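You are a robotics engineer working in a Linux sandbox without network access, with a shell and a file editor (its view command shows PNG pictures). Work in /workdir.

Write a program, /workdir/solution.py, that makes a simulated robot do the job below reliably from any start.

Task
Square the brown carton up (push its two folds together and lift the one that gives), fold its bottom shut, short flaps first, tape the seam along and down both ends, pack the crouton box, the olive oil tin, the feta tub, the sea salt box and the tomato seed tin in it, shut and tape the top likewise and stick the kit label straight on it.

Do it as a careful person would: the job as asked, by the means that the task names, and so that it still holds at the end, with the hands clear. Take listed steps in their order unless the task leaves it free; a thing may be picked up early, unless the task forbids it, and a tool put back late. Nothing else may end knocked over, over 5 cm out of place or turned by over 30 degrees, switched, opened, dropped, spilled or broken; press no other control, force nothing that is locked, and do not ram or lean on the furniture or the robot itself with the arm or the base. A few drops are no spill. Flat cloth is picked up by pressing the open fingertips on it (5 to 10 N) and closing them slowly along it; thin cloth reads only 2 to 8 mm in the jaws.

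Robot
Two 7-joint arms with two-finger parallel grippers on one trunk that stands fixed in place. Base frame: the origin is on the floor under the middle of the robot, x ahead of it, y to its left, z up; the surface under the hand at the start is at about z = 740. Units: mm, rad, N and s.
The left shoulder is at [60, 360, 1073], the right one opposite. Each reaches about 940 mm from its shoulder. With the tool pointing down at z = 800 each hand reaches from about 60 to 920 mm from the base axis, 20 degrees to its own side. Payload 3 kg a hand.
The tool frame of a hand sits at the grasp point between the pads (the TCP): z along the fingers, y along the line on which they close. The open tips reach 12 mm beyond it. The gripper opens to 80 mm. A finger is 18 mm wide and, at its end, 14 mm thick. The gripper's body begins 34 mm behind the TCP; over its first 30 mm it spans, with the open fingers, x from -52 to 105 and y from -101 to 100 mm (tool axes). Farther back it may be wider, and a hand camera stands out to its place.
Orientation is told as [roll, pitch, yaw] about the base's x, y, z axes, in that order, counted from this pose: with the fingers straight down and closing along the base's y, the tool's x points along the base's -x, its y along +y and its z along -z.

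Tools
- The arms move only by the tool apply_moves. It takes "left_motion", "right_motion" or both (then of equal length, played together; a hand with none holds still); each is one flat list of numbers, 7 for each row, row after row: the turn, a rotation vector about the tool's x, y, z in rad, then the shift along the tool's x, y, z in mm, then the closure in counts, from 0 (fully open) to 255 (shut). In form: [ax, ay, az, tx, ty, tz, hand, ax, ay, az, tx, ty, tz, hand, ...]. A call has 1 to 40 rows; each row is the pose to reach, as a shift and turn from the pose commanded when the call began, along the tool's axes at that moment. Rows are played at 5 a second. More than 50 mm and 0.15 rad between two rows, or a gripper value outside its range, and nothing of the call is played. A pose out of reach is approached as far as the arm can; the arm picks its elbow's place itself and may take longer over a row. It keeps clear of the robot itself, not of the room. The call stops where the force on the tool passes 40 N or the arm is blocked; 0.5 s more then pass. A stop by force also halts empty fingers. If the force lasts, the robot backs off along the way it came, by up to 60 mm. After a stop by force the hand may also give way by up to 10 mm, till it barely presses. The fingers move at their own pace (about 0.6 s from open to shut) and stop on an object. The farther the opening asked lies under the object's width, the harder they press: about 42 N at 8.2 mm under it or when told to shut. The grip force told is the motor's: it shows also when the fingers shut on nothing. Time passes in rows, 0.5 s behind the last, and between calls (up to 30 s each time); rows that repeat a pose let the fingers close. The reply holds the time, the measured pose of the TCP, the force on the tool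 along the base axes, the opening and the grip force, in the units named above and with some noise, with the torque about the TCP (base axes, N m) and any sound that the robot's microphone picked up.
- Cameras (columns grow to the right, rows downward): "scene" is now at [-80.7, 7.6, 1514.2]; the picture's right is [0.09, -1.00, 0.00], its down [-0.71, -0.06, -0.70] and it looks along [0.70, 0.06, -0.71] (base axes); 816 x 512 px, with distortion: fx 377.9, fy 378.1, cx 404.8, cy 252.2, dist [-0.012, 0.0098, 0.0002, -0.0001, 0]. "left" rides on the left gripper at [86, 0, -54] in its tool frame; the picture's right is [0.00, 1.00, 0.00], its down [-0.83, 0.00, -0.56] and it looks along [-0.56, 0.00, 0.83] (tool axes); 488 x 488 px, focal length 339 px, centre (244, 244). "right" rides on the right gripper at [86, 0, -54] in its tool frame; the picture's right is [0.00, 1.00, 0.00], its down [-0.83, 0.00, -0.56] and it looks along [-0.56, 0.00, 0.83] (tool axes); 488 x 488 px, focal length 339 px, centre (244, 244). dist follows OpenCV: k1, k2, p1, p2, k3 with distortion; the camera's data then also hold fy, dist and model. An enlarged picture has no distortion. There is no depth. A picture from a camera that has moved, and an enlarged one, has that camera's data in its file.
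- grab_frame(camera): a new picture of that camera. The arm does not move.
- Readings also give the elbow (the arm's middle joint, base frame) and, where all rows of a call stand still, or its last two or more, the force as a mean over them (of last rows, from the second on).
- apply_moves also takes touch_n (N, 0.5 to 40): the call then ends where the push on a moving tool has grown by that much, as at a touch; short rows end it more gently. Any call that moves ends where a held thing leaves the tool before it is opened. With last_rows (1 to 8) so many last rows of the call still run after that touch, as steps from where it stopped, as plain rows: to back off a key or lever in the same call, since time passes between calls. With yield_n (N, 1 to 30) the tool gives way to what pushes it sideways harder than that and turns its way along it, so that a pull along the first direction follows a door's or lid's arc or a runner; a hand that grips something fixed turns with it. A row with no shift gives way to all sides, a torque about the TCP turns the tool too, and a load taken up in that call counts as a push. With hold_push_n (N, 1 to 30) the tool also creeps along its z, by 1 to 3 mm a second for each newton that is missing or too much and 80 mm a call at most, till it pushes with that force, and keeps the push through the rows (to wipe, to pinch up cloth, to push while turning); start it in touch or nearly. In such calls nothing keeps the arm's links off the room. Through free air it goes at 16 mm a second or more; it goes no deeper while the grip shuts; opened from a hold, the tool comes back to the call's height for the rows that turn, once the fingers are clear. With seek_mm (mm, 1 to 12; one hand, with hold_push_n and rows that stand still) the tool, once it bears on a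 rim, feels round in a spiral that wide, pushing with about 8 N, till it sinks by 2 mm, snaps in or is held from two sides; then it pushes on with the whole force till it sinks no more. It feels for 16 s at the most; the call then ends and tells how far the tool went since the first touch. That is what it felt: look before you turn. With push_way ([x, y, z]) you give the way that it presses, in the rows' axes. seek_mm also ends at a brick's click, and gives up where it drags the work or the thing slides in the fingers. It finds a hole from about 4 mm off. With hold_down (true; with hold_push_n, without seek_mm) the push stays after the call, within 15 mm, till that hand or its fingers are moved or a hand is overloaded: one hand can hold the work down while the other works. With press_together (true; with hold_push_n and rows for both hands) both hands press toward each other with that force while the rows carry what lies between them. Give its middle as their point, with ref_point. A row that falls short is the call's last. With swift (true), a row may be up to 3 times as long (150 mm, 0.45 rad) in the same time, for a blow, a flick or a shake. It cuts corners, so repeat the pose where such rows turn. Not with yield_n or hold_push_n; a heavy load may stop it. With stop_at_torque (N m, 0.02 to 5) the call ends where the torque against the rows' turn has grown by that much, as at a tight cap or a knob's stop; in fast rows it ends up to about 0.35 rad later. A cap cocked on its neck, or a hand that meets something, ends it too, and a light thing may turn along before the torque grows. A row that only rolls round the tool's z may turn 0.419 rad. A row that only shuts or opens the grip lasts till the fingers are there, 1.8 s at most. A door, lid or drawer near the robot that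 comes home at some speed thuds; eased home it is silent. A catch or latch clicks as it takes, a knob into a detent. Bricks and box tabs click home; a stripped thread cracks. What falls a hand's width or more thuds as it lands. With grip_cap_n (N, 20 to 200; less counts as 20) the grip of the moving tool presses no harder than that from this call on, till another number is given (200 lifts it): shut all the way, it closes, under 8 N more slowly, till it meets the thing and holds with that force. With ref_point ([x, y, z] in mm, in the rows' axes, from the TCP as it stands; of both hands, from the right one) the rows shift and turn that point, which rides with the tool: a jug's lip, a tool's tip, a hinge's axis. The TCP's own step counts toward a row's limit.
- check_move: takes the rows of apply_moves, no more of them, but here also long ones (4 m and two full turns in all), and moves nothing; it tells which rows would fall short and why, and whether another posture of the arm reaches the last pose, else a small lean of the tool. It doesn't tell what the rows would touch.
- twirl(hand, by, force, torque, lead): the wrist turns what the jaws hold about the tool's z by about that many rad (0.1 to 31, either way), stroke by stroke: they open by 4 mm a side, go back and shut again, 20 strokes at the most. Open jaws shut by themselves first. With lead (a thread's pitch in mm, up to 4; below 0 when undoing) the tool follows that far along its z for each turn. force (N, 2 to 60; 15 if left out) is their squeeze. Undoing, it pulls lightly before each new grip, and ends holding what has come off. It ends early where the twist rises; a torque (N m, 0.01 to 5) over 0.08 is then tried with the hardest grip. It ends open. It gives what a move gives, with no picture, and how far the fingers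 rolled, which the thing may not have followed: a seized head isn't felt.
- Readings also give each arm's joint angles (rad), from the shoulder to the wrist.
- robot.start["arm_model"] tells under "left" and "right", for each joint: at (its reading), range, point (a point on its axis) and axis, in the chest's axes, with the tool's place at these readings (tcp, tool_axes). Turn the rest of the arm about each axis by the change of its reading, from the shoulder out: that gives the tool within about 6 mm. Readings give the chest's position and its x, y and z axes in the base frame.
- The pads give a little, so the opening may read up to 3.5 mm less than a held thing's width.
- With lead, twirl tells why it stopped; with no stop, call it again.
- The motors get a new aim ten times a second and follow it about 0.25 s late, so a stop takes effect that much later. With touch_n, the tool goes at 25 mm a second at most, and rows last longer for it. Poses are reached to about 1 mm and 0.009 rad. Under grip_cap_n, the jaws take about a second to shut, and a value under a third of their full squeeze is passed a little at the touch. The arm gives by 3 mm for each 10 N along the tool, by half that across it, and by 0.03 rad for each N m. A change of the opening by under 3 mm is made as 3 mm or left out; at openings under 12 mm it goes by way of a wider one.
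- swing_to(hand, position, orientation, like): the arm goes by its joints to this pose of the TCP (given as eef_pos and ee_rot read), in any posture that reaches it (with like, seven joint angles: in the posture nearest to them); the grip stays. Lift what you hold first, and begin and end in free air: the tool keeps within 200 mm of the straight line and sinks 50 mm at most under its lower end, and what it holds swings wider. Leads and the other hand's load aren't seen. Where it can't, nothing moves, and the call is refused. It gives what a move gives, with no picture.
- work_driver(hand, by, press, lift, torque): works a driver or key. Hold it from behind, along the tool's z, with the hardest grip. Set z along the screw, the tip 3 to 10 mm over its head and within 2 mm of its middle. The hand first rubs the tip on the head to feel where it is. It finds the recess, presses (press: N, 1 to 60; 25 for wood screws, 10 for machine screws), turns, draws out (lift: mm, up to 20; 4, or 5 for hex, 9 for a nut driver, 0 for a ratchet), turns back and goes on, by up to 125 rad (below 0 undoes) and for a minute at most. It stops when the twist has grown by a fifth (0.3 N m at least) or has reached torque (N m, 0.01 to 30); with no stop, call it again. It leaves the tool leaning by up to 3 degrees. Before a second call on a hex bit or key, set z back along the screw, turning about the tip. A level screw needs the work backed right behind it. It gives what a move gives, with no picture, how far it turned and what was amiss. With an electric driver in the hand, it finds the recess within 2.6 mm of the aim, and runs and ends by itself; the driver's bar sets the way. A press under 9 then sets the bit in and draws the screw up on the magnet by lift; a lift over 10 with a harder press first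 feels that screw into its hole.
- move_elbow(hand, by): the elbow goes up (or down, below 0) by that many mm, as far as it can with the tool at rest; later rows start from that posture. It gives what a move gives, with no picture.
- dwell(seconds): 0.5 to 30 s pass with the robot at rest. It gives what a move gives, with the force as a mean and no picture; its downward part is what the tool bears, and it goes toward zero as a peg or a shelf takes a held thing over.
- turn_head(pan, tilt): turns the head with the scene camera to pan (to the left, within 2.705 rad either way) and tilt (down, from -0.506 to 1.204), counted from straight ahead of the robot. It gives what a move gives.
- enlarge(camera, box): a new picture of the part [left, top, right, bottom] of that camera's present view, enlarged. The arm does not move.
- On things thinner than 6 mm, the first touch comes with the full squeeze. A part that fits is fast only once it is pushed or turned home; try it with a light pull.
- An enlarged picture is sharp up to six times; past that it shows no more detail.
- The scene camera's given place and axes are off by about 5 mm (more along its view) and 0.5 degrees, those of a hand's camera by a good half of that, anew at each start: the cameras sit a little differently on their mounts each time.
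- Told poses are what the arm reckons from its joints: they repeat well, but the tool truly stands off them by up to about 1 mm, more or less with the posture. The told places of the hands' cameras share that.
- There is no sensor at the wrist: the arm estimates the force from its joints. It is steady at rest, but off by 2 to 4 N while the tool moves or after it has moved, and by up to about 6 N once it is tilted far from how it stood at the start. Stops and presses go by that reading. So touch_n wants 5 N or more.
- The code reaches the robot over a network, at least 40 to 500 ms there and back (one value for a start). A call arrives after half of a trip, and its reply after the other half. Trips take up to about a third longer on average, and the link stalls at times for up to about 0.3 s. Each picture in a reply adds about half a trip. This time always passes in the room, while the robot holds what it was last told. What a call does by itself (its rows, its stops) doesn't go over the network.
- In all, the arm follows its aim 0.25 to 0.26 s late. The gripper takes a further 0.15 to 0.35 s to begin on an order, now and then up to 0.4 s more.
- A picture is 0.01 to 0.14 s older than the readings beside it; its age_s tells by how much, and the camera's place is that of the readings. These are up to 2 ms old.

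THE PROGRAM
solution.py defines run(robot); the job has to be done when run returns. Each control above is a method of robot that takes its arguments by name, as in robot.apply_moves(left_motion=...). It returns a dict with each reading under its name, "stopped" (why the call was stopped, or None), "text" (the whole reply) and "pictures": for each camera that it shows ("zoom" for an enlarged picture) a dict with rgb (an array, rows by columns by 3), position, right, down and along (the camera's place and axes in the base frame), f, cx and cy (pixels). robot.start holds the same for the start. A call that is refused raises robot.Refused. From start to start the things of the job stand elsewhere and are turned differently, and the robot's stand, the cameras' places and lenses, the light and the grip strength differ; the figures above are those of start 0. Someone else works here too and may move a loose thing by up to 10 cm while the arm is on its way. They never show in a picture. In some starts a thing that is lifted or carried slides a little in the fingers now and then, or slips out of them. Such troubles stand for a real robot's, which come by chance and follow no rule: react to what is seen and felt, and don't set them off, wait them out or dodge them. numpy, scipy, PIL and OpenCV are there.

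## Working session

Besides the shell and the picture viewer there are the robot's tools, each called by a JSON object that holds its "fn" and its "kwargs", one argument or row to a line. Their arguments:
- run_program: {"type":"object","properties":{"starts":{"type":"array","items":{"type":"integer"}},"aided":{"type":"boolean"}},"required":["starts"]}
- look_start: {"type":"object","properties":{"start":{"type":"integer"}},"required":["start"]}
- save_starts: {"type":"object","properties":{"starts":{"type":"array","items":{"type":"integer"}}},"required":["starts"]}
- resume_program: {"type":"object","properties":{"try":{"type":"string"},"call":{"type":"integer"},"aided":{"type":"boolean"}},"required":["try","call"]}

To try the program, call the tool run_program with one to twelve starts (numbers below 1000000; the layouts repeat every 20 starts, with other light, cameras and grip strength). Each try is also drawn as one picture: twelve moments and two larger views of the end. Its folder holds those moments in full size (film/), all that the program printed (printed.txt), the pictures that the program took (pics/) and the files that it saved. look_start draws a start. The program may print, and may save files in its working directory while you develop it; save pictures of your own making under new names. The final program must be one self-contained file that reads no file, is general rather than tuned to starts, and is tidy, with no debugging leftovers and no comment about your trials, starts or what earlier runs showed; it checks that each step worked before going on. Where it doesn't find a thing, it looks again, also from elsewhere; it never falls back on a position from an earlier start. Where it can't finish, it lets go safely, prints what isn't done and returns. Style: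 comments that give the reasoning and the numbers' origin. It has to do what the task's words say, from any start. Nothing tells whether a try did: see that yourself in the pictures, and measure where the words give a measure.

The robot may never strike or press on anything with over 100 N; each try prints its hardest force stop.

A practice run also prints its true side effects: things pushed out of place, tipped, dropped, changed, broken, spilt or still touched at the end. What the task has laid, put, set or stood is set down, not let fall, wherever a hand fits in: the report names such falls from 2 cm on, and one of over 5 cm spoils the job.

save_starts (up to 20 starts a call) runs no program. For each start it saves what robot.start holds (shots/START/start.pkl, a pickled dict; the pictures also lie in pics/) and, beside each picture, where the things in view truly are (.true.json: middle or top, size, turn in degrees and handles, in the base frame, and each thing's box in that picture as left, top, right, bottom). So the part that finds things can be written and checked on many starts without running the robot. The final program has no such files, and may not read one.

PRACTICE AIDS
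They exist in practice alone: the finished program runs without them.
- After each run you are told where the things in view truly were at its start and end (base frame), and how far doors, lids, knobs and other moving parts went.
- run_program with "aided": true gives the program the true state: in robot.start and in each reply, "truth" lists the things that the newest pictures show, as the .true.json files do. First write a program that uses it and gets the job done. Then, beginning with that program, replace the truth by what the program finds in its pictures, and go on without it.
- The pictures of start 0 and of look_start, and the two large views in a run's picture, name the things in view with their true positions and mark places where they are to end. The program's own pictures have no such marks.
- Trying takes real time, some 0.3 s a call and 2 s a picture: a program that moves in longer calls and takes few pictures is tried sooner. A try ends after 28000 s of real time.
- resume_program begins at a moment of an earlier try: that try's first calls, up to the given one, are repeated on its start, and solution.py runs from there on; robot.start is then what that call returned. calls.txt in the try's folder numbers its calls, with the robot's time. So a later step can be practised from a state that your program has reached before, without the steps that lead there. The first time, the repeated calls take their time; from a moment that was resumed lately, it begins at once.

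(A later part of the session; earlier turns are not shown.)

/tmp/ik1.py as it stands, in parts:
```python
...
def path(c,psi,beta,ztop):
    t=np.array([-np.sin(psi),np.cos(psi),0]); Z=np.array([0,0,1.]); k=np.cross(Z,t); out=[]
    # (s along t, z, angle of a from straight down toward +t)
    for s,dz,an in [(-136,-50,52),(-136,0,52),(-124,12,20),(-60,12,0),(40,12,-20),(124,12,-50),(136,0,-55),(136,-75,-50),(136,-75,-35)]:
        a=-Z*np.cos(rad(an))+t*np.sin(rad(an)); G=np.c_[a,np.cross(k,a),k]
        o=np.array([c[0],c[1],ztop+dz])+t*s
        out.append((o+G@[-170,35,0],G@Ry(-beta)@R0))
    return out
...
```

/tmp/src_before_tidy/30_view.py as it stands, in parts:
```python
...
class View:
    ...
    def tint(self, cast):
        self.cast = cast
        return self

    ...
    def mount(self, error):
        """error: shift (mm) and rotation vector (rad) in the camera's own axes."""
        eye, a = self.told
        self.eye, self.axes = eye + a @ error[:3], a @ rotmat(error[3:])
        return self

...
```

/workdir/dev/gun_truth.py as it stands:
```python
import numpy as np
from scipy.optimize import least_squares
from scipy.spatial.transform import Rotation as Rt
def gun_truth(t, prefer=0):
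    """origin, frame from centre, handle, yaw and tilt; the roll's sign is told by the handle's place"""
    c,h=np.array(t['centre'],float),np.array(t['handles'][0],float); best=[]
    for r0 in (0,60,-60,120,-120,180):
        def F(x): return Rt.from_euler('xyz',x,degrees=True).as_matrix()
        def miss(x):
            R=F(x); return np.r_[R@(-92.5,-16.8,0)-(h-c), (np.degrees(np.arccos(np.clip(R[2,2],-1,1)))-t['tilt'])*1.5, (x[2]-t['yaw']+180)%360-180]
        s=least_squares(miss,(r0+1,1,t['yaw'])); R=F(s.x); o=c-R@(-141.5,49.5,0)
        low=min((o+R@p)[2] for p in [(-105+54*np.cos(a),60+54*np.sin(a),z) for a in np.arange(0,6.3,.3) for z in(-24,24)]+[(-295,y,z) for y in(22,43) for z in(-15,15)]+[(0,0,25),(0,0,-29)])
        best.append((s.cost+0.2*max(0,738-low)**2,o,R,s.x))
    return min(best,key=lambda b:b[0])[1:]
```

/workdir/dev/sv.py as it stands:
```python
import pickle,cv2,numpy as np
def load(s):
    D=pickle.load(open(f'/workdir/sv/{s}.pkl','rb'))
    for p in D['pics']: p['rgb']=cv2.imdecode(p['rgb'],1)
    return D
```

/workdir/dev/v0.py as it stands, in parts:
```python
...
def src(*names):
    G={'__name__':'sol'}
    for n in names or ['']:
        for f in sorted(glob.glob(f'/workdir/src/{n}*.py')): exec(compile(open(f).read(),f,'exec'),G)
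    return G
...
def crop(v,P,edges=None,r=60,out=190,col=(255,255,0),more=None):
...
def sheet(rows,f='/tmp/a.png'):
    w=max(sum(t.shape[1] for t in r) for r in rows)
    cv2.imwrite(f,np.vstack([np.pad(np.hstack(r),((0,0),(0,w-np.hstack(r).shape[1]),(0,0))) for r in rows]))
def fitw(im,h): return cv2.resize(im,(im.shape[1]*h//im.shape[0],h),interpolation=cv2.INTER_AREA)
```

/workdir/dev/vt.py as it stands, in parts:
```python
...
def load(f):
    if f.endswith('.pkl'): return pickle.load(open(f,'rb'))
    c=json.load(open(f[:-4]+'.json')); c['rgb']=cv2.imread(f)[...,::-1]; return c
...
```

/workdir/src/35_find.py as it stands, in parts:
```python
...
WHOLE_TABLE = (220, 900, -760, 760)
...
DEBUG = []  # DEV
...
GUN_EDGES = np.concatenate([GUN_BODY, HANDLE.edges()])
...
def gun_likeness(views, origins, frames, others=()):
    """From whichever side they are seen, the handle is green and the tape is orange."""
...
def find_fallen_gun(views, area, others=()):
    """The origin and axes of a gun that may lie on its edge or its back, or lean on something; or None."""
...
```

```bash
cd /workdir && cat src/30_view.py; cat dev/v0.py; cat dev/fallen_test.py; cat x/drop_gun.py
```

```text
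# ---------------------------------------------------------------------------------------------
# Pictures and cameras

class View:
    """A picture with its camera. The mount's error, once known, is taken off the told place."""

    def __init__(self, picture, camera):
        self.camera = camera
        self.rgb = np.ascontiguousarray(picture['rgb'])
        self.f = picture['f']
        self.centre = np.array([picture['cx'], picture['cy']])
        self.told = (np.array(picture['position'], float),
                     Rotation.from_matrix(np.c_[picture['right'], picture['down'], picture['along']]).as_matrix())
        self.eye, self.axes = self.told
        self.size = np.array(self.rgb.shape[1::-1])
        self.smooth = cv2.GaussianBlur(self.rgb.astype(np.uint16) * 256, (0, 0), 0.7)
        self.screen = np.zeros(self.rgb.shape[:2], np.uint8)  # 1 where the robot is in the way
        self.cast = 0

    def tint(self, cast):
        self.cast = cast
        return self

    def light(self, uv):
        """The logarithm of red, green and blue: an edge then has the same step in sun and in shade."""
        return np.log(sample(self.smooth, uv) / np.float32(256) + 25)

    def hsv(self, points):
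        """Hue, saturation and value at points in the room."""
        rgb = sample(self.smooth, self.project(points)) / np.float32(255 * 256)
        h, s, v = np.moveaxis(cv2.cvtColor(rgb.reshape(1, -1, 3), cv2.COLOR_RGB2HSV).reshape(rgb.shape), -1, 0)
        return h - self.cast, s, v

    def mount(self, error):
        """error: shift (mm) and rotation vector (rad) in the camera's own axes."""
        eye, a = self.told
        self.eye, self.axes = eye + a @ error[:3], a @ rotmat(error[3:])
        return self

    def project(self, points):
        d = (np.asarray(points, float) - self.eye) @ self.axes
        return self.centre + self.f * d[..., :2] / np.maximum(d[..., 2:], 1e-3)

    def rays(self, uv):
        d = (np.asarray(uv, float) - self.centre) / self.f
        return unit(np.concatenate([d, np.ones_like(d[..., :1])], -1) @ self.axes.T)

    def inside(self, uv, rim=2):
        return ((uv >= rim) & (uv <= self.size - rim)).all(-1)

    def shows(self, points, boxes=()):
        """Whether points are in the picture, and hidden neither by the robot nor by the boxes."""
        uv = self.project(points)
        seen = self.inside(uv, 3) & (sample(self.screen, uv) < 0.5)
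        for box in boxes:
            seen &= ~box.hides(points, self.eye)
        return seen


def sample(image, uv):
    """Bilinear values of an image at points of any shape; the border is repeated."""
    flat = (np.asarray(uv) - PIXEL).reshape(-1, 2).astype(np.float32)
    count = len(flat)
    flat = np.concatenate([flat, np.zeros((-count % 1024, 2), np.float32)]).reshape(-1, 1024, 2)
    out = cv2.remap(image, flat, None, cv2.INTER_LINEAR, borderMode=cv2.BORDER_REPLICATE)
    return out.reshape((-1,) + image.shape[2:])[:count].reshape(np.shape(uv)[:-1] + image.shape[2:])


PIXEL = 0.5  # picture coordinates count from the corner of the first pixel, arrays from its middle


def plane_grid(x0, x1, y0, y1, step, z):
    gx, gy = np.meshgrid(np.arange(x0, x1, step), np.arange(y0, y1, step), indexing='ij')
    return np.stack([gx, gy, np.full(gx.shape, float(z))], -1)


def shared_marks(views):
    """Marks that pictures have in common: each mark's picture and place in it, and pairs of marks."""
    step, level = 1.25, TABLE + 30
    sift = cv2.SIFT_create(2000, contrastThreshold=0.015)
    places, codes = [], []
    for v in views:
        # Seen from straight above, a mark looks the same from every camera.
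        ray = v.rays(v.size / 2)
        x, y, _ = v.eye + ray * (level - v.eye[2]) / ray[2]
        grid = plane_grid(max(200, x - 350), x + 350, y - 420, y + 420, step, level)
        top = sample(cv2.cvtColor(v.rgb, cv2.COLOR_RGB2GRAY), v.project(grid))
        keys, code = sift.detectAndCompute(top, cv2.erode(v.shows(grid).astype(np.uint8), np.ones((9, 9))))
        places.append(grid[0, 0] + step * np.array([(k.pt[1], k.pt[0], 0) for k in keys]).reshape(-1, 3))
        codes.append(code)
    first = np.cumsum([0] + [len(p) for p in places])
    pairs = []
    for i, j in itertools.combinations(range(len(views)), 2):
        if norm(views[i].eye - views[j].eye) < 30 or min(len(places[i]), len(places[j])) < 2:
            continue
        gap = (codes[i] ** 2).sum(1)[:, None] + (codes[j] ** 2).sum(1) - 2 * codes[i] @ codes[j].T
        gap[cdist(places[i], places[j]) > 90] = 400 ** 2  # more than the parallax of any of the things
        best, (least, second) = gap.argmin(1), np.partition(gap, 1, 1)[:, :2].T
        sure = (least < 0.55 * second) & (least < 250 ** 2) & (gap.argmin(0)[best] == np.arange(len(best)))
        pairs += [(first[i] + k, first[j] + best[k]) for k in np.flatnonzero(sure)]
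    return (np.repeat(np.arange(len(views)), np.diff(first)),
            np.concatenate([v.project(p) for v, p in zip(views, places)]), np.array(pairs).reshape(-1, 2))


def calibrate(views):
    """How each camera sits on its mount; the views are corrected by it.

    The rays to one mark must meet. The hands move by known amounts between the pictures, which
    fixes the scale and the place of the whole.
    """
    picture, uv, pairs = shared_marks(views)
    cameras = sorted({v.camera for v in views})
    # The sizes of the errors, as the robot's description gives them.
    spread = np.array([[5, 5, 8, .009, .009, .009] if c == 'scene' else [3, 3, 3, .005, .005, .005] for c in cameras])

    def rays(x, marks):
        eye, ray = np.zeros((2,) + marks.shape + (3,))
        for n, v in enumerate(views):
            v.mount((x.reshape(-1, 6) * spread)[cameras.index(v.camera)])
            mine = picture[marks] == n
            eye[mine], ray[mine] = v.eye, v.rays(uv[marks[mine]])
        return eye, ray

    def pair_miss(x):
        eye, ray = rays(x, pairs)
        return ((eye[:, 1] - eye[:, 0]) * unit(np.cross(ray[:, 0], ray[:, 1]))).sum(1)[:, None]

    def solve(miss, x, softs):
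        for soft in softs:  # wrong matches are weighed down step by step
            weight = 1 / (1 + (norm(miss(x)) / soft) ** 2)
            weight *= np.sqrt(min(1, 600 / (weight ** 2).sum())) / soft  # many marks share one error of the arm
            x = least_squares(lambda x: np.r_[(miss(x) * weight[:, None]).ravel(), x], x, max_nfev=3).x
        return x

    x = solve(pair_miss, np.zeros(spread.size), (6, 3))
    # A mark in three or more pictures also fixes depth, which a pair leaves free.
    good = pairs[norm(pair_miss(x)) < 3]
    _, track = connected_components(coo_matrix((np.ones(len(good)), good.T), (len(uv),) * 2), directed=False)
    length = np.bincount(track)
    pictures = np.bincount(np.unique(np.c_[track, picture], axis=0)[:, 0])
    marks = np.flatnonzero(((length >= 3) & (length == pictures))[track])
    track = np.unique(track[marks], return_inverse=True)[1]

    def track_miss(x):
        eye, ray = rays(x, marks)
        across = np.eye(3) - ray[:, :, None] * ray[:, None]
        a, b = np.zeros((track.max() + 1, 3, 3)), np.zeros((track.max() + 1, 3, 1))
        np.add.at(a, track, across)
        np.add.at(b, track, across @ eye[..., None])
        return (across @ (np.linalg.solve(a, b)[track] - eye[..., None]))[..., 0]

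    x = solve(track_miss, x, (4, 2, 1, 0.7, 0.7))
    rays(x, marks)
    return dict(zip(cameras, x.reshape(-1, 6) * spread))


WOOD = 25  # the table's hue; each camera's colour cast is taken off so that it shows this


def tints(views):
    """By how much each camera shifts the hue of the wood, which covers most of the table."""
    grid, hues = plane_grid(440, 760, -700, 700, 8.0, TABLE), {}
    for v in views:
        h, s, _ = v.hsv(grid)
        hues.setdefault(v.camera, []).extend(h[v.shows(grid) & (h > 10) & (h < 48) & (s > 0.2)])
    return {camera: np.percentile(h, 30) - WOOD if h else 0 for camera, h in hues.items()}
import sys,time,pickle,glob,numpy as np,cv2
sys.path.insert(0,'/workdir/dev')
from sv import load
def src(*names):
    G={'__name__':'sol'}
    for n in names or ['']:
        for f in sorted(glob.glob(f'/workdir/src/{n}*.py')): exec(compile(open(f).read(),f,'exec'),G)
    return G
TR=pickle.load(open('/workdir/sv/truths.pkl','rb'))
def unpack(G,p):
    p=dict(p); p['rgb']=cv2.imdecode(p['rgb'],1)[...,::-1]; v=G['View'](p,p['tag']); v.screen=cv2.imdecode(p["screen"],0); v.info=p; return v
def views(G,s,cal=True):
    P=load(s)['pics'][1:]; E=pickle.load(open('/workdir/sv/cal.pkl','rb'))[s]
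    V=[G['View'](p,p['tag'] if p['tag'] in ('left','right') else 'scene') for p in P]
    for v in V:
        v.mount(E[v.camera])
        if v.camera!='scene': v.screen[335:,:125]=1; v.screen[335:,363:]=1
    t=G['tints'](V); G['TINT']=t
    return [v.tint(t[v.camera]) for v in V]
def flat_truth(T):
    t=T['brown carton']; a=np.radians(t['yaw']); return np.array(t['centre'][:2])+85*np.array([np.cos(a),np.sin(a)]),t['yaw']+90
def run_views(G,run,sel=lambda p:True):
    d=sorted(glob.glob(f'/workdir/runs/{run}*'))[0]; D=pickle.load(open(d+'/views.pkl','rb'))
    if 'views' not in D:
        D['views']=[]; f=open(d+'/views.pk','rb')
        while f.peek(1): D['views'].append(pickle.load(f))
    return [unpack(G,p).mount(D['mounts'][p['tag']]).tint(D['tints'][p['tag']]) for p in D["views"] if sel(p)]
def carton_of(G,v):
    k=v.info['carton']; return G['Carton'](k['xy'],k['yaw'],k['bottom_up'],k['skew'],k['flaps'],k.get('taped',False))
def show(G,v,c=None,h=300,E=None,P=()):
    im=masked(v)
    if E is None: E,P=(c or carton_of(G,v)).outline()
    for e in E:
        p=np.linspace(e[0],e[1],12); p=p[v.shows(p,P)]
        for u in v.project(p): cv2.circle(im,(int(u[0]*8-4),int(u[1]*8-4)),10,(255,255,0),-1,cv2.LINE_AA,3)
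    return fitw(im,h)
def crop(v,P,edges=None,r=60,out=190,col=(255,255,0),more=None):
    uv=v.project(P); k=r*v.f/np.linalg.norm(P-v.eye); z=out/(2*k)
    M=np.array([[z,0,out/2-z*(uv[0]-.5)-.5],[0,z,out/2-z*(uv[1]-.5)-.5]]); im=cv2.warpAffine(masked(v),M,(out,out),flags=cv2.INTER_CUBIC)
    for E,c in ((edges,col),(more,(255,0,255))):
        if E is not None:
            for e in E:
                p=e[0]+(e[1]-e[0])*np.linspace(0,1,max(2,int(np.linalg.norm(e[1]-e[0])*out/r/16)))[:,None]
                for u in (v.project(p)-uv)*z+out/2-.5: cv2.circle(im,(int(round(u[0]*8)),int(round(u[1]*8))),6,c,-1,cv2.LINE_AA,3)
    return im
def masked(v):
    im=v.rgb[...,::-1].copy(); m=v.screen.astype(np.uint8); im[cv2.dilate(m,np.ones((3,3)))>m]=(0,0,255); return im
def sheet(rows,f='/tmp/a.png'):
    w=max(sum(t.shape[1] for t in r) for r in rows)
    cv2.imwrite(f,np.vstack([np.pad(np.hstack(r),((0,0),(0,w-np.hstack(r).shape[1]),(0,0))) for r in rows]))
def fitw(im,h): return cv2.resize(im,(im.shape[1]*h//im.shape[0],h),interpolation=cv2.INTER_AREA)
from v0 import *
from ck import job_of
from gun_truth import gun_truth
G=src(); globals().update(G)
def err(g,t): return '%3.0f/%3.0f(%d,%d)'%(norm(g[0]+g[1]@(-141.5,49.5,0)-t['centre']),norm(g[0]+g[1]@(-234,32.7,0)-t['handles'][0]),*Rotation.from_matrix(g[1]).as_euler('xyz',degrees=True)[:2])
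def test(run,V,others,tag=''):
    T=V[-1].info['truth']['green tape gun']; DEBUG[:]=[0]; t=time.time()
    g=find_fallen_gun(V,WHOLE_TABLE,others); F=sorted(DEBUG[-1],key=lambda f:-f[1]); DEBUG.clear()
    print(run,tag,len(V),'%.0fs'%(time.time()-t),' '.join('%.2f:%s'%(q,err(g,T)) for g,q in F[:4]),flush=True)
    return F[0][0]
for run,c,d,st in (('090_start53',349,999,'tape_bottom'),('090_start53',184,189,'tape_bottom'),('089_start53',181,999,'tape_bottom'),('084_start53',193,999,'tape_bottom'),('077_start15',189,999,'tape_bottom')):
    V=run_views(G,run,lambda p:c<p["call"]<=d); job,_=job_of(G,run,st); o=job.blocks('tape gun')
    for n in sorted({5,9,len(V)}):
        if n<=len(V): g=test(run,V[:n],o)
    if d==189:
        W=run_views(G,run,lambda p:p['call']==193); g,q=fit_gun(g,W,o); print('refit %.2f'%q,err(g,W[0].info['truth']['green tape gun']))
run='092_start53'; job,_=job_of(G,run,'tape_bottom'); o=job.blocks('tape gun')
for a,b in ((222,226),(238,242),(254,258),(254,270),(254,299)):
    g=test(run,run_views(G,run,lambda p:a<p["call"]<=b),o)
    for c in (230,246):
        W=run_views(G,run,lambda p:p['call'] in (c,c+1)); 
        for w in (W[:1],W): g2,q=fit_gun(g,w,o); print('   refit %.2f'%q,err(g2,W[0].info['truth']['green tape gun']),end='')
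    print()
def tape(job):
    """drop the gun on purpose from the way to the carton, then recover"""
    arms = job.arms
    for k, (dx, dy, z, roll, pitch, yaw) in enumerate(DROPS):
        if 'right' not in job.held: job.attempt(take_gun)
        o, F = job.gun_home
        fr = rz(yaw) @ F @ ry(pitch) @ rx(roll); mid = o + F @ (-130, 45, 0) + (dx, dy, z)
        step = placed(job.grip['right'], mid - fr @ (-130, 45, 0), fr)
        try: job.go(right=[step])
        except Stopped as why: note('no drop', why); job.withdraw(str(why)); continue
        job.let_go('right', 80); arms.ease(25, right=[back(arms.aim['right'], 50)]); job.withdraw('')
        note('#### drop', k)
        job.attempt(put_gun_back)
        job.stand_by('right'); job.eyes.scene(near(mid, 200)); t = _P.truth['green tape gun']
        note('#### home', _f(np.array(t['centre']) - o - F @ (-141.5, 49.5, 0)), t['yaw'], t['tilt'])
```

```bash
cd /workdir && ls runs/104_start111 runs/104_start111/pics | head -150; sed -n '200,290p' runs/104_start111/calls.txt | cut -c1-150; cat runs/104_start111/printed.txt
```

```text
runs/104_start111:
calls.txt
film
film.png
pics
printed.txt
solution.py

runs/104_start111/pics:
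000_left.json
000_left.png
000_right.json
000_right.png
000_scene.json
000_scene.png
004_scene.json
004_scene.png
005_zoom.json
005_zoom.png
006_zoom.json
006_zoom.png
007_zoom.json
007_zoom.png
009_left.json
009_left.png
010_right.json
010_right.png
012_left.json
012_left.png
013_right.json
013_right.png
016_left.json
016_left.png
017_right.json
017_right.png
020_left.json
020_left.png
021_right.json
021_right.png
023_left.json
023_left.png
024_right.json
024_right.png
027_left.json
027_left.png
028_right.json
028_right.png
037_left.json
037_left.png
038_right.json
038_right.png
058_left.json
058_left.png
059_right.json
059_right.png
065_left.json
065_left.png
066_right.json
066_right.png
094_left.json
094_left.png
095_right.json
095_right.png
096_zoom.json
096_zoom.png
123_left.json
123_left.png
124_right.json
124_right.png
125_zoom.json
125_zoom.png
135_left.json
135_left.png
136_right.json
136_right.png
137_zoom.json
137_zoom.png
184_left.json
184_left.png
185_right.json
185_right.png
186_zoom.json
186_zoom.png
199_right.json
199_right.png
219_zoom.json
219_zoom.png
220_zoom.json
220_zoom.png
221_zoom.json
221_zoom.png
222_left.json
222_left.png
223_right.json
223_right.png
227_right.json
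227_right.png
228_zoom.json
228_zoom.png
234_zoom.json
234_zoom.png
235_zoom.json
235_zoom.png
236_zoom.json
236_zoom.png
237_left.json
237_left.png
238_right.json
238_right.png
244_left.json
244_left.png
245_right.json
245_right.png
250_left.json
250_left.png
251_right.json
251_right.png
259_left.json
259_left.png
260_right.json
260_right.png
268_left.json
268_left.png
269_right.json
269_right.png
277_left.json
277_left.png
278_right.json
278_right.png
200 374.3 s grab_frame
201 374.6 s grab_frame
202 382.5 s swing_to
203 383.6 s apply_moves
204 385.2 s swing_to
205 386.2 s apply_moves
206 386.4 s grab_frame
207 386.6 s grab_frame
208 396.5 s swing_to
209 397.6 s apply_moves
210 399.5 s swing_to
211 400.8 s apply_moves
212 400.9 s grab_frame
213 401.2 s grab_frame
214 413.1 s swing_to
215 415.0 s swing_to
216 416.1 s apply_moves
217 418.1 s swing_to
218 420.0 s swing_to
219 421.1 s apply_moves
220 421.3 s grab_frame
221 421.5 s grab_frame
222 436.2 s swing_to
223 438.2 s swing_to
224 439.2 s apply_moves
225 441.2 s swing_to
226 443.1 s swing_to
227 444.2 s apply_moves
228 444.5 s grab_frame
229 444.8 s grab_frame
230 460.7 s swing_to
231 463.3 s swing_to
232 464.4 s apply_moves
233 466.4 s swing_to
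234 468.3 s swing_to
235 469.4 s apply_moves
236 469.5 s grab_frame
237 469.8 s grab_frame
238 487.9 s dwell
239 490.5 s apply_moves
240 491.6 s apply_moves
241 494.3 s apply_moves
242 495.4 s apply_moves
243 497.3 s swing_to
244 498.4 s apply_moves
245 500.2 s swing_to
246 501.3 s apply_moves
Not done (cannot find the tape gun): taping the bottom, turning it upright, standing it where it is packed, packing, folding the top, taping the top, sticking on the label
```

```bash
cd /workdir && cat dev/harness.py; cat dev/ck.py; cat runs/104_start111/pics/223_right.json 2>/dev/null | head -30
```

```text
# ======== dev harness ========
import pickle as _pk, zlib as _z, base64 as _b64, sys as _sys, types as _ty, io as _io, traceback as _tb, time as _tm
class _Proxy:
    def __init__(s, robot, calls):
        s._r, s.calls, s.start, s.Refused, s.truth, s.refused = robot, calls, robot.start, robot.Refused, {}, 0
        s.note(robot.start); s.log = open('log.txt', 'w')
    def note(s, r):
        T = r.get('truth') or []
        if isinstance(T, dict): T = T.get('things', T)
        s.new = {t['name']: t for t in T}; s.truth.update(s.new)
    was = {}
    def changes(s, r):
        out = ''
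        for n, t in s.new.items():
            if n not in (*GOODS, 'brown carton', 'green tape gun', 'kit label'): continue
            p, where, a = np.array(t['centre']), 'at', np.array([t['yaw'], t['tilt']], float)
            for h in HANDS:
                if h + '_eef_pos' in r and r[h + '_finger_force'] > 5 and n != 'brown carton' and len(_J.arms.load[h]) and norm(p - r[h + '_eef_pos']) < (70 if n in ('green tape gun', 'kit label') else 40):
                    R = Rotation.from_euler('xyz', r[h + '_ee_rot']).as_matrix() @ DOWN
                    p, where = (p - r[h + '_eef_pos']) @ R, 'IN' + h[0]
                    if n == 'green tape gun': p = np.r_[p, (np.array(t['handles'][0]) - r[h + '_eef_pos']) @ R]
            if where == 'at' and 'left_eef_pos' not in r and s.was.get(n, ('at',))[0] != 'at': continue
            o = s.was.get(n)
            if o is None or o[0] != where or norm(o[1] - p) > (3.5 if where == 'at' else 2.8) or (where == 'at' and np.abs(wrap(a - o[2])).max() > 2.5):
                out += f" [{n.split()[-2]} {where} {_f(p)} y{a[0]:.0f} t{a[1]:.0f}" + (f" d{norm(o[1] - p):.0f}" if o and o[0] == where else '') + ']'; s.was[n] = where, p, a
        return out
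    def __getattr__(s, name):
        f = getattr(s._r, name)
        def g(**kw):
            try: r = f(**kw)
            except s.Refused as e:
                s.refused += 1; s.calls += REFUSED_COUNTS; print('refused', name, str(e)[:100], file=s.log); raise
            s.calls += 1; s.note(r)
            fr = _sys._getframe(1); chain = []
            while fr and fr.f_code.co_name != 'run': chain.append(fr.f_code.co_name); fr = fr.f_back
            t = f"{s.calls} {'<'.join(c for c in chain if c[0] != '<')} "
            if 'left_eef_pos' in r and name != 'grab_frame':
                t += f"t{r['time']} " + ' '.join(f"{h[0]}:{_f(r[h+'_eef_pos'])} F {_f(r[h+'_ft_force'])} o{r[h+'_opening']:.0f}" for h in HANDS)
            t += ' '.join(' ' + l for l in r.get('text', '').split('\n') if l.startswith('heard') or 'fall short' in l) + (' STOP ' + r['stopped'][:110] if r.get('stopped') else '')
            print(t + s.changes(r), file=s.log, flush=True)
            return r
        return g
REFUSED_COUNTS = 0
MID = 0
def prepare(job): pass
def _f(v, d=0): return ' '.join(f'%.{d}f' % x for x in v)
def true_carton():
    T = _P.truth; t = T.get('brown carton')
    if not t: return ''
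    a = {''.join(w[0] for w in n.split()[2:]): round(v['now']) for n, v in T.items() if 'now' in v and abs(v['now']) > 0.5}
    return f"TRUE C {_f(t['centre'])} y{t['yaw']:.0f} t{t['tilt']} " + ' '.join(f'{k}={v}' for k, v in sorted(a.items()))
def true_gun():
    t = _P.truth['green tape gun']; o, G = gun_at(_J.arms.pose('right'), _J.grip['right'])
    note('gun off', _f((np.array(t['centre']) - o) @ G - (-141.5, 49.5, 0), 1), '| handle', _f((np.array(t['handles'][0]) - o) @ G - (-234, 32.7, 0), 1), 'green tape gun' in _P.new)
def snap(name): pass
def note(*a):
    if not QUIET or str(a[0]).startswith('FAILED'): print(*a)
    print('#', *a, file=_P.log, flush=True)
QUIET = True
def film(name, P, r=200):
    c = _J.eyes.wide; u = c.project(np.array(P, float)); k = r * c.f / norm(np.array(P) - c.eye)
    p = _P.enlarge(camera='scene', box=[int(v) for v in np.r_[np.clip(u - k * np.array([1.6, 1]), 0, c.size), np.clip(u + k * np.array([1.6, 1]), 0, c.size)]])
    cv2.imwrite(f'f{_P.calls:04d}_{name}.png', p['pictures']['zoom']['rgb'][..., ::-1])
_mod = _ty.ModuleType('sol'); _sys.modules['sol'] = _mod
for _n, _c in list(globals().items()):
    if isinstance(_c, type) and _c.__module__ == __name__: _c.__module__ = 'sol'; setattr(_mod, _n, _c)
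class _Pickler(_pk.Pickler):
    def persistent_id(s, o):
        if isinstance(o, _Proxy): return 'robot'
        if isinstance(o, dict) and 'pictures' in o: return 'reading'
        if isinstance(o, np.ndarray) and o.size > 100000: return 'none'
class _Unpickler(_pk.Unpickler):
    def persistent_load(s, k): return {'robot': _P, 'reading': _P.start, 'none': None}[k]
_VIEWS = open('views.pk', 'wb'); _view = Eyes.view; _STAGE = ['']
def _saving(self, picture, camera):
    v = _view(self, picture, camera)
    _pk.dump(dict(rgb=cv2.imencode('.png', v.rgb[..., ::-1])[1], f=v.f, cx=v.centre[0], cy=v.centre[1], position=v.told[0], right=v.told[1][:, 0], down=v.told[1][:, 1], along=v.told[1][:, 2], tag=camera,
                       screen=cv2.imencode('.png', v.screen.astype(np.uint8))[1], call=_P.calls, stage=_STAGE[0], truth=dict(_P.truth), new=list(_P.new), poses={h: (*self.arms.pose(h), self.arms.opening(h)) for h in HANDS},
                       carton=_J.carton and dict(_J.carton.__dict__)), _VIEWS); _VIEWS.flush()
    return v
Eyes.view = _saving
def run(robot):
    global _P, _J
    _t0 = _tm.time()
    st = _pk.loads(_z.decompress(_b64.b64decode(STATE))) if STATE else None
    _P = _Proxy(robot, st['calls'] if st else 0)
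    _J = job = _Unpickler(_io.BytesIO(st['job'])).load() if st else Job(_P)
    names = 'survey square_up stand_square shut_bottom tape_bottom turn_upright stand_again pack shut_top tape_top stick_label'.split()
    if st: _P.truth = {**st['truth'], **_P.truth}; job.__dict__ = {**Job(_P).__dict__, **job.__dict__}
    if MID:
        _P.calls = MID; job.arms = job.eyes.arms = Arms(_P)
        job.arms.aim = {h: (*job.arms.pose(h), round(job.arms.opening(h))) for h in HANDS}
        prepare(job)
    try:
        for i, (stage, _) in enumerate(STAGES):
            if st and i < names.index(st['stage']): continue
            _STAGE[0] = names[i]
            f = _io.BytesIO(); _Pickler(f).dump(job)
            _pk.dump(dict(calls=_P.calls, stage=names[i], job=f.getvalue(), truth=_P.truth), open(f'ck_{names[i]}.pkl', 'wb'))
            if names[i] == UNTIL: break
            print('#####', names[i], file=_P.log, flush=True)
            job.attempt(globals()[stage.__name__])
        else: print('ALL DONE')
    except Exception as e:
        note('FAILED in', _STAGE[0], 'call', _P.calls, repr(e)[:300], [f'{f.name}:{f.lineno}' for f in _tb.extract_tb(e.__traceback__)[1:]])
        try: film('fail', [550, -30, 850], 330)
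        except Exception: pass
    finally:
        _pk.dump(dict(mounts=job.eyes.mounts, tints=job.eyes.tints), open('views.pkl', 'wb'))
        print('calls', _P.calls, 'refused', _P.refused, 't', job.arms.reading['time'], 'wall %.0f' % (_tm.time() - _t0))
import sys,types,pickle,io,glob
from v0 import *
def job_of(G,run,stage):
    m=types.ModuleType('sol'); m.__dict__.update(G); sys.modules['sol']=m
    st=pickle.load(open(f'/workdir/runs/{run}/ck_{stage}.pkl','rb'))
    class U(pickle.Unpickler):
        def persistent_load(s,k): return None
    G.update(note=print,_f=lambda v,d=0:' '.join(f'%.{d}f'%x for x in v))
    return U(io.BytesIO(st['job'])).load(),st['truth']
{"position": [293.8, -540.9, 1153.6], "right": [0.0005, 1.0, -0.0012], "down": [0.8281, 0.0002, 0.5605], "along": [0.5605, -0.0014, -0.8281], "f": 339.4, "cx": 244.0, "cy": 244.0, "age_s": 0.018}
```

```bash
cd /workdir && cat > dev/plain.py <<'E'
"""pictures of an unaided run, as views"""
from v0 import *
import json,os
def plain(G,run):
    d=f'/workdir/runs/{run}/pics'; V={}
    for f in sorted(glob.glob(d+'/*.png')):
        n=os.path.basename(f)[:-4]; k,tag=n.split('_'); k=int(k)
        if k==0 or tag=='scene': continue
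        p=json.load(open(f[:-4]+'.json')); p['rgb']=cv2.imread(f)[...,::-1]
        v=G['View'](p,'scene' if tag=='zoom' else tag); v.k=k
        if tag!='zoom': v.screen[335:,:125]=1; v.screen[335:,363:]=1
        V[k]=v
    first=[V[k] for k in sorted(V)[:15]]
    c=f'/workdir/runs/{run}/cal.pkl'
    if not os.path.exists(c):
        m=G['calibrate'](first); pickle.dump((m,G['tints'](first)),open(c,'wb'))
    m,t=pickle.load(open(c,'rb'))
    for v in V.values(): v.mount(m[v.camera]).tint(t[v.camera])
    return V
E
cat > /tmp/t.py <<'E'
from plain import *
G=src(); globals().update(G)
V=plain(G,'104_start111')
ks=[k for k in V if k>=219]
print(ks)
ims=[fitw(V[k].rgb[...,::-1],330) for k in ks]
for im,k in zip(ims,ks): cv2.putText(im,str(k),(5,20),0,.7,(0,0,255),2)
sheet([ims[:5],ims[5:10],ims[10:16],ims[16:]])
E
./py /tmp/t.py
```

```text
[219, 220, 221, 222, 223, 227, 228, 234, 235, 236, 237, 238, 244, 245, 250, 251, 259, 260, 268, 269, 277, 278]
```

View /tmp/a.png

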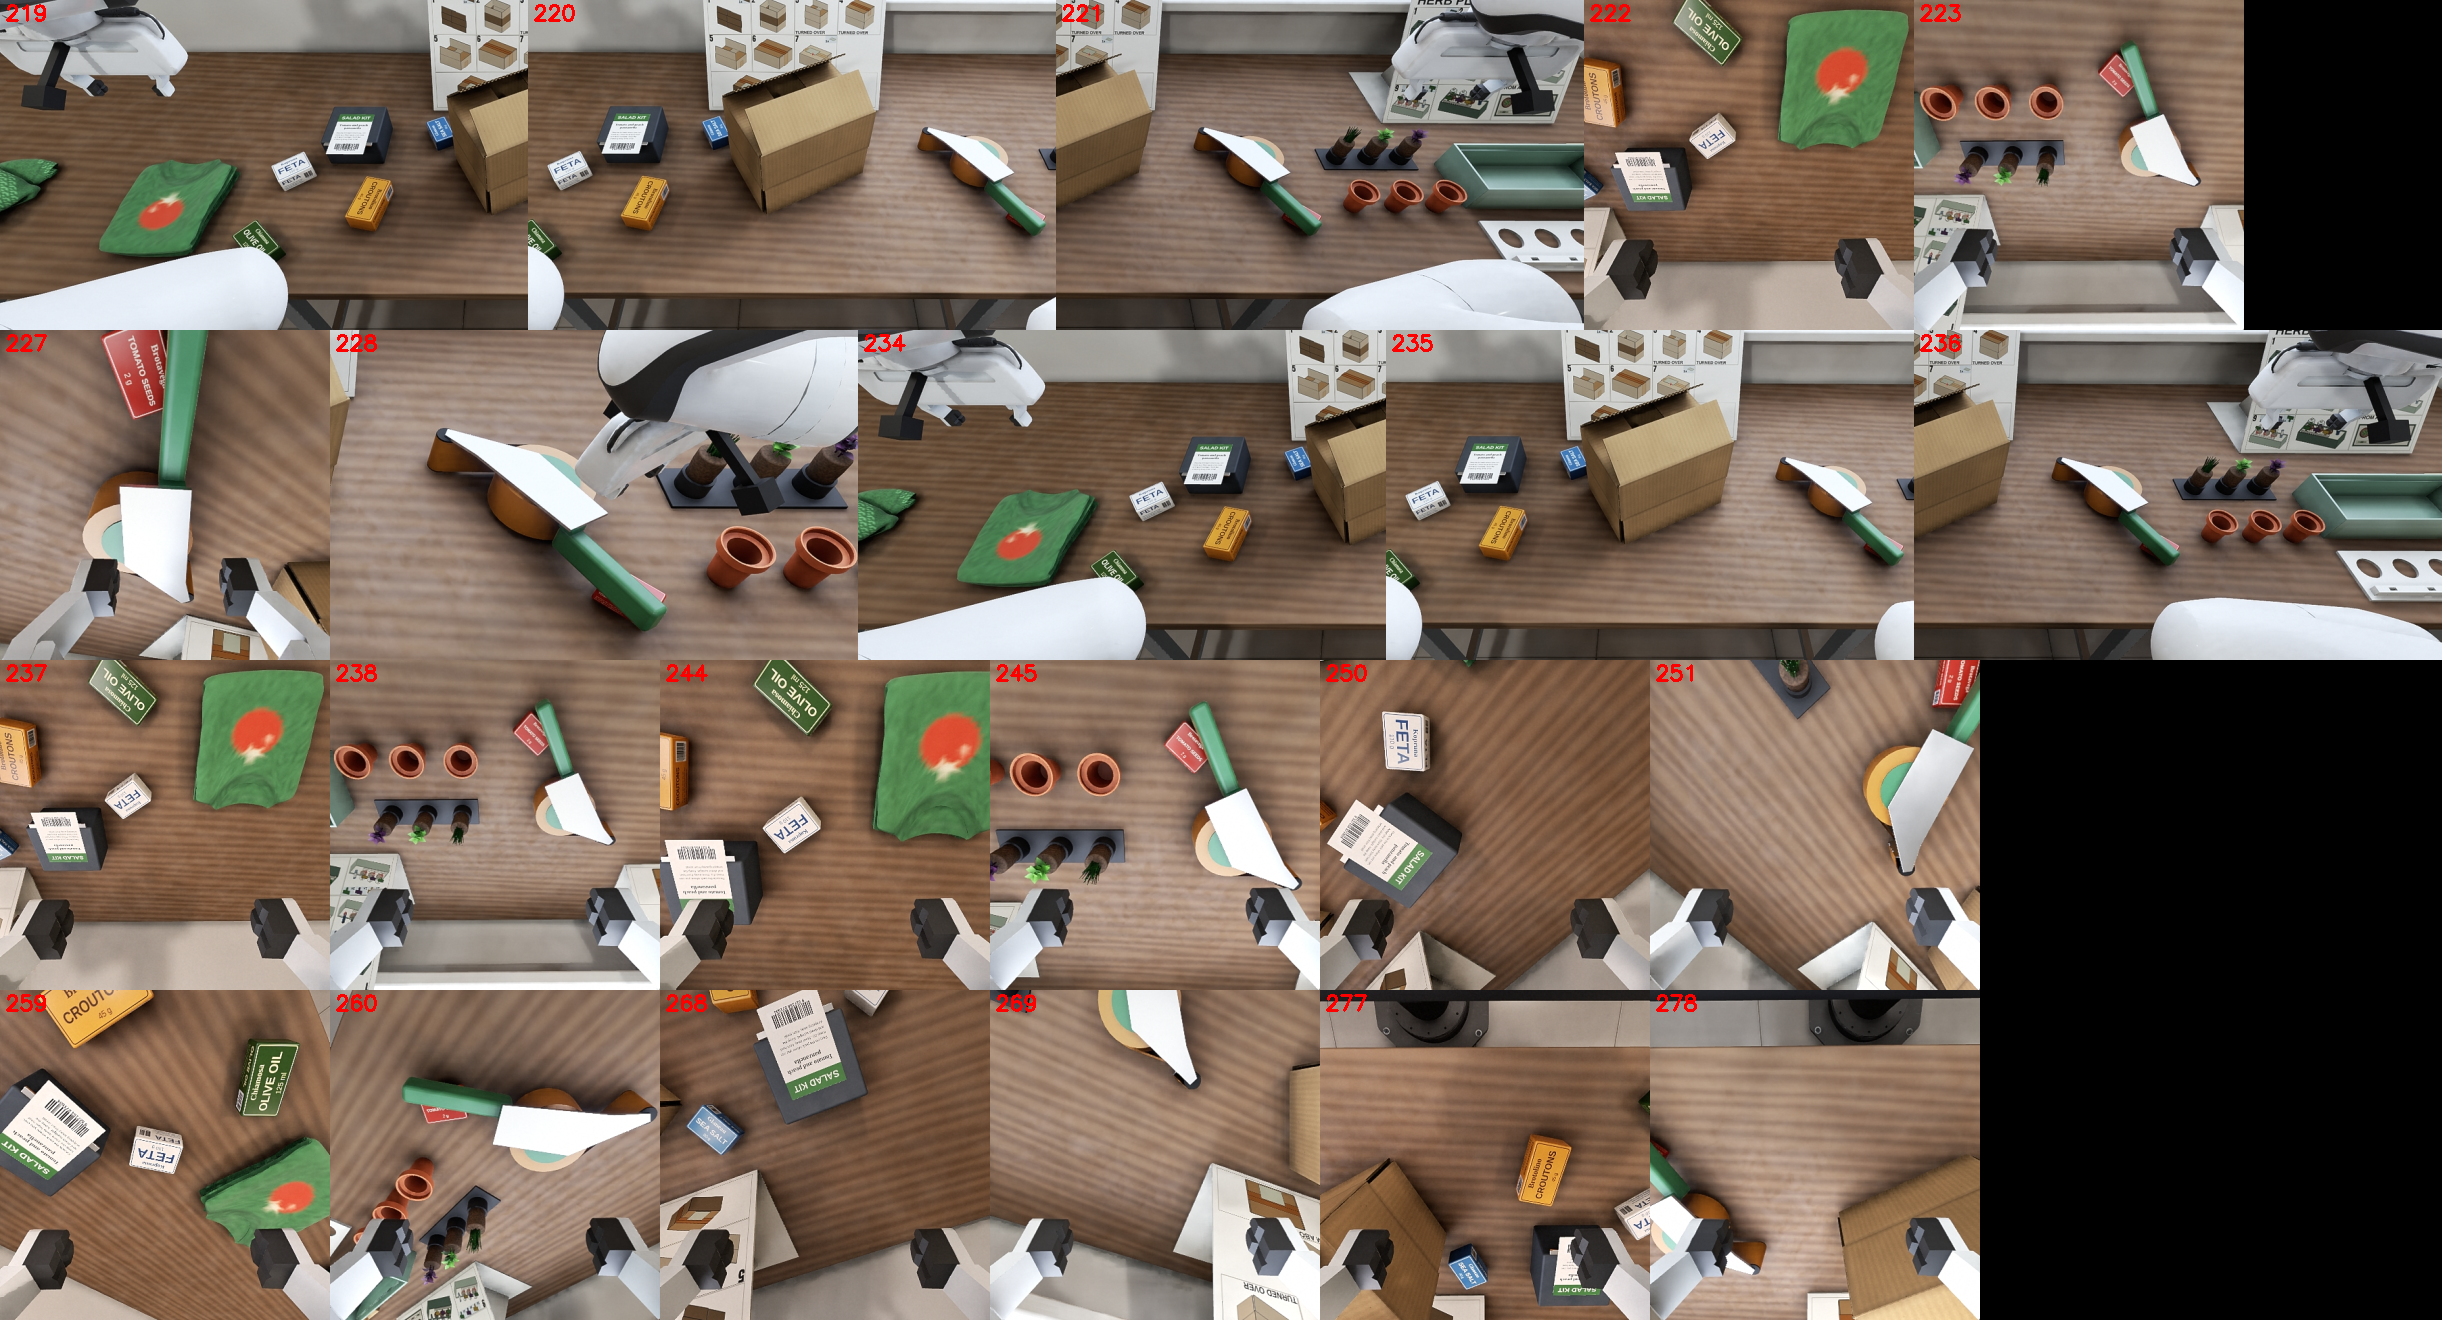

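```bash
cd /workdir && cat > /tmp/t.py <<'E'
from plain import *
G=src(); globals().update(G)
def desc(g): return '%s %s'%(np.round(g[0]+g[1]@(-141.5,49.5,0)),np.round(Rotation.from_matrix(g[1]).as_euler('xyz',degrees=True)))
V=plain(G,'104_start111')
for ks in ([219,220,221,222,223],[234,235,236,237,238],[234,235,236,237,238,244,245],[234,235,236,237,238,244,245,250,251,259,260]):
    W=[V[k] for k in ks]; DEBUG[:]=[0]; t=time.time()
    g=find_fallen_gun(W,WHOLE_TABLE); F=sorted(DEBUG[-1],key=lambda f:-f[1]); DEBUG.clear()
    print(len(ks),'%.0fs'%(time.time()-t),[('%.2f'%q,desc(g),'%.2f'%gun_likeness(W,g[0][None],g[1][None])[0]) for g,q in F])
g=F[0][0]
E=g[0]+GUN_EDGES@g[1].T; P=g[0]+g[1]@(-141.5,49.5,0)
sheet([[crop(V[k],P,E,r=190,out=480) for k in r] for r in ((221,223,227,228),(245,251,260,278))])
E
./py /tmp/t.py
```

```text
5 3s [('0.46', '[ 486. -420.  767.] [-177.   -2.   32.]', '0.52'), ('0.39', '[ 458. -379.  779.] [ 47. -14.  49.]', '0.63')]
5 3s [('0.44', '[ 486. -420.  767.] [-177.   -2.   32.]', '0.50'), ('0.39', '[ 456. -376.  783.] [48. -8. 43.]', '0.64')]
7 4s [('0.32', '[ 456. -382.  778.] [ 46. -14.  48.]', '0.57'), ('0.27', '[ 467. -414.  791.] [-79. -12.  23.]', '0.52')]
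11 6s [('0.33', '[ 484. -420.  770.] [-177.   -2.   32.]', '0.47'), ('0.30', '[ 465. -386.  778.] [-0.  1. 29.]', '0.62')]
```

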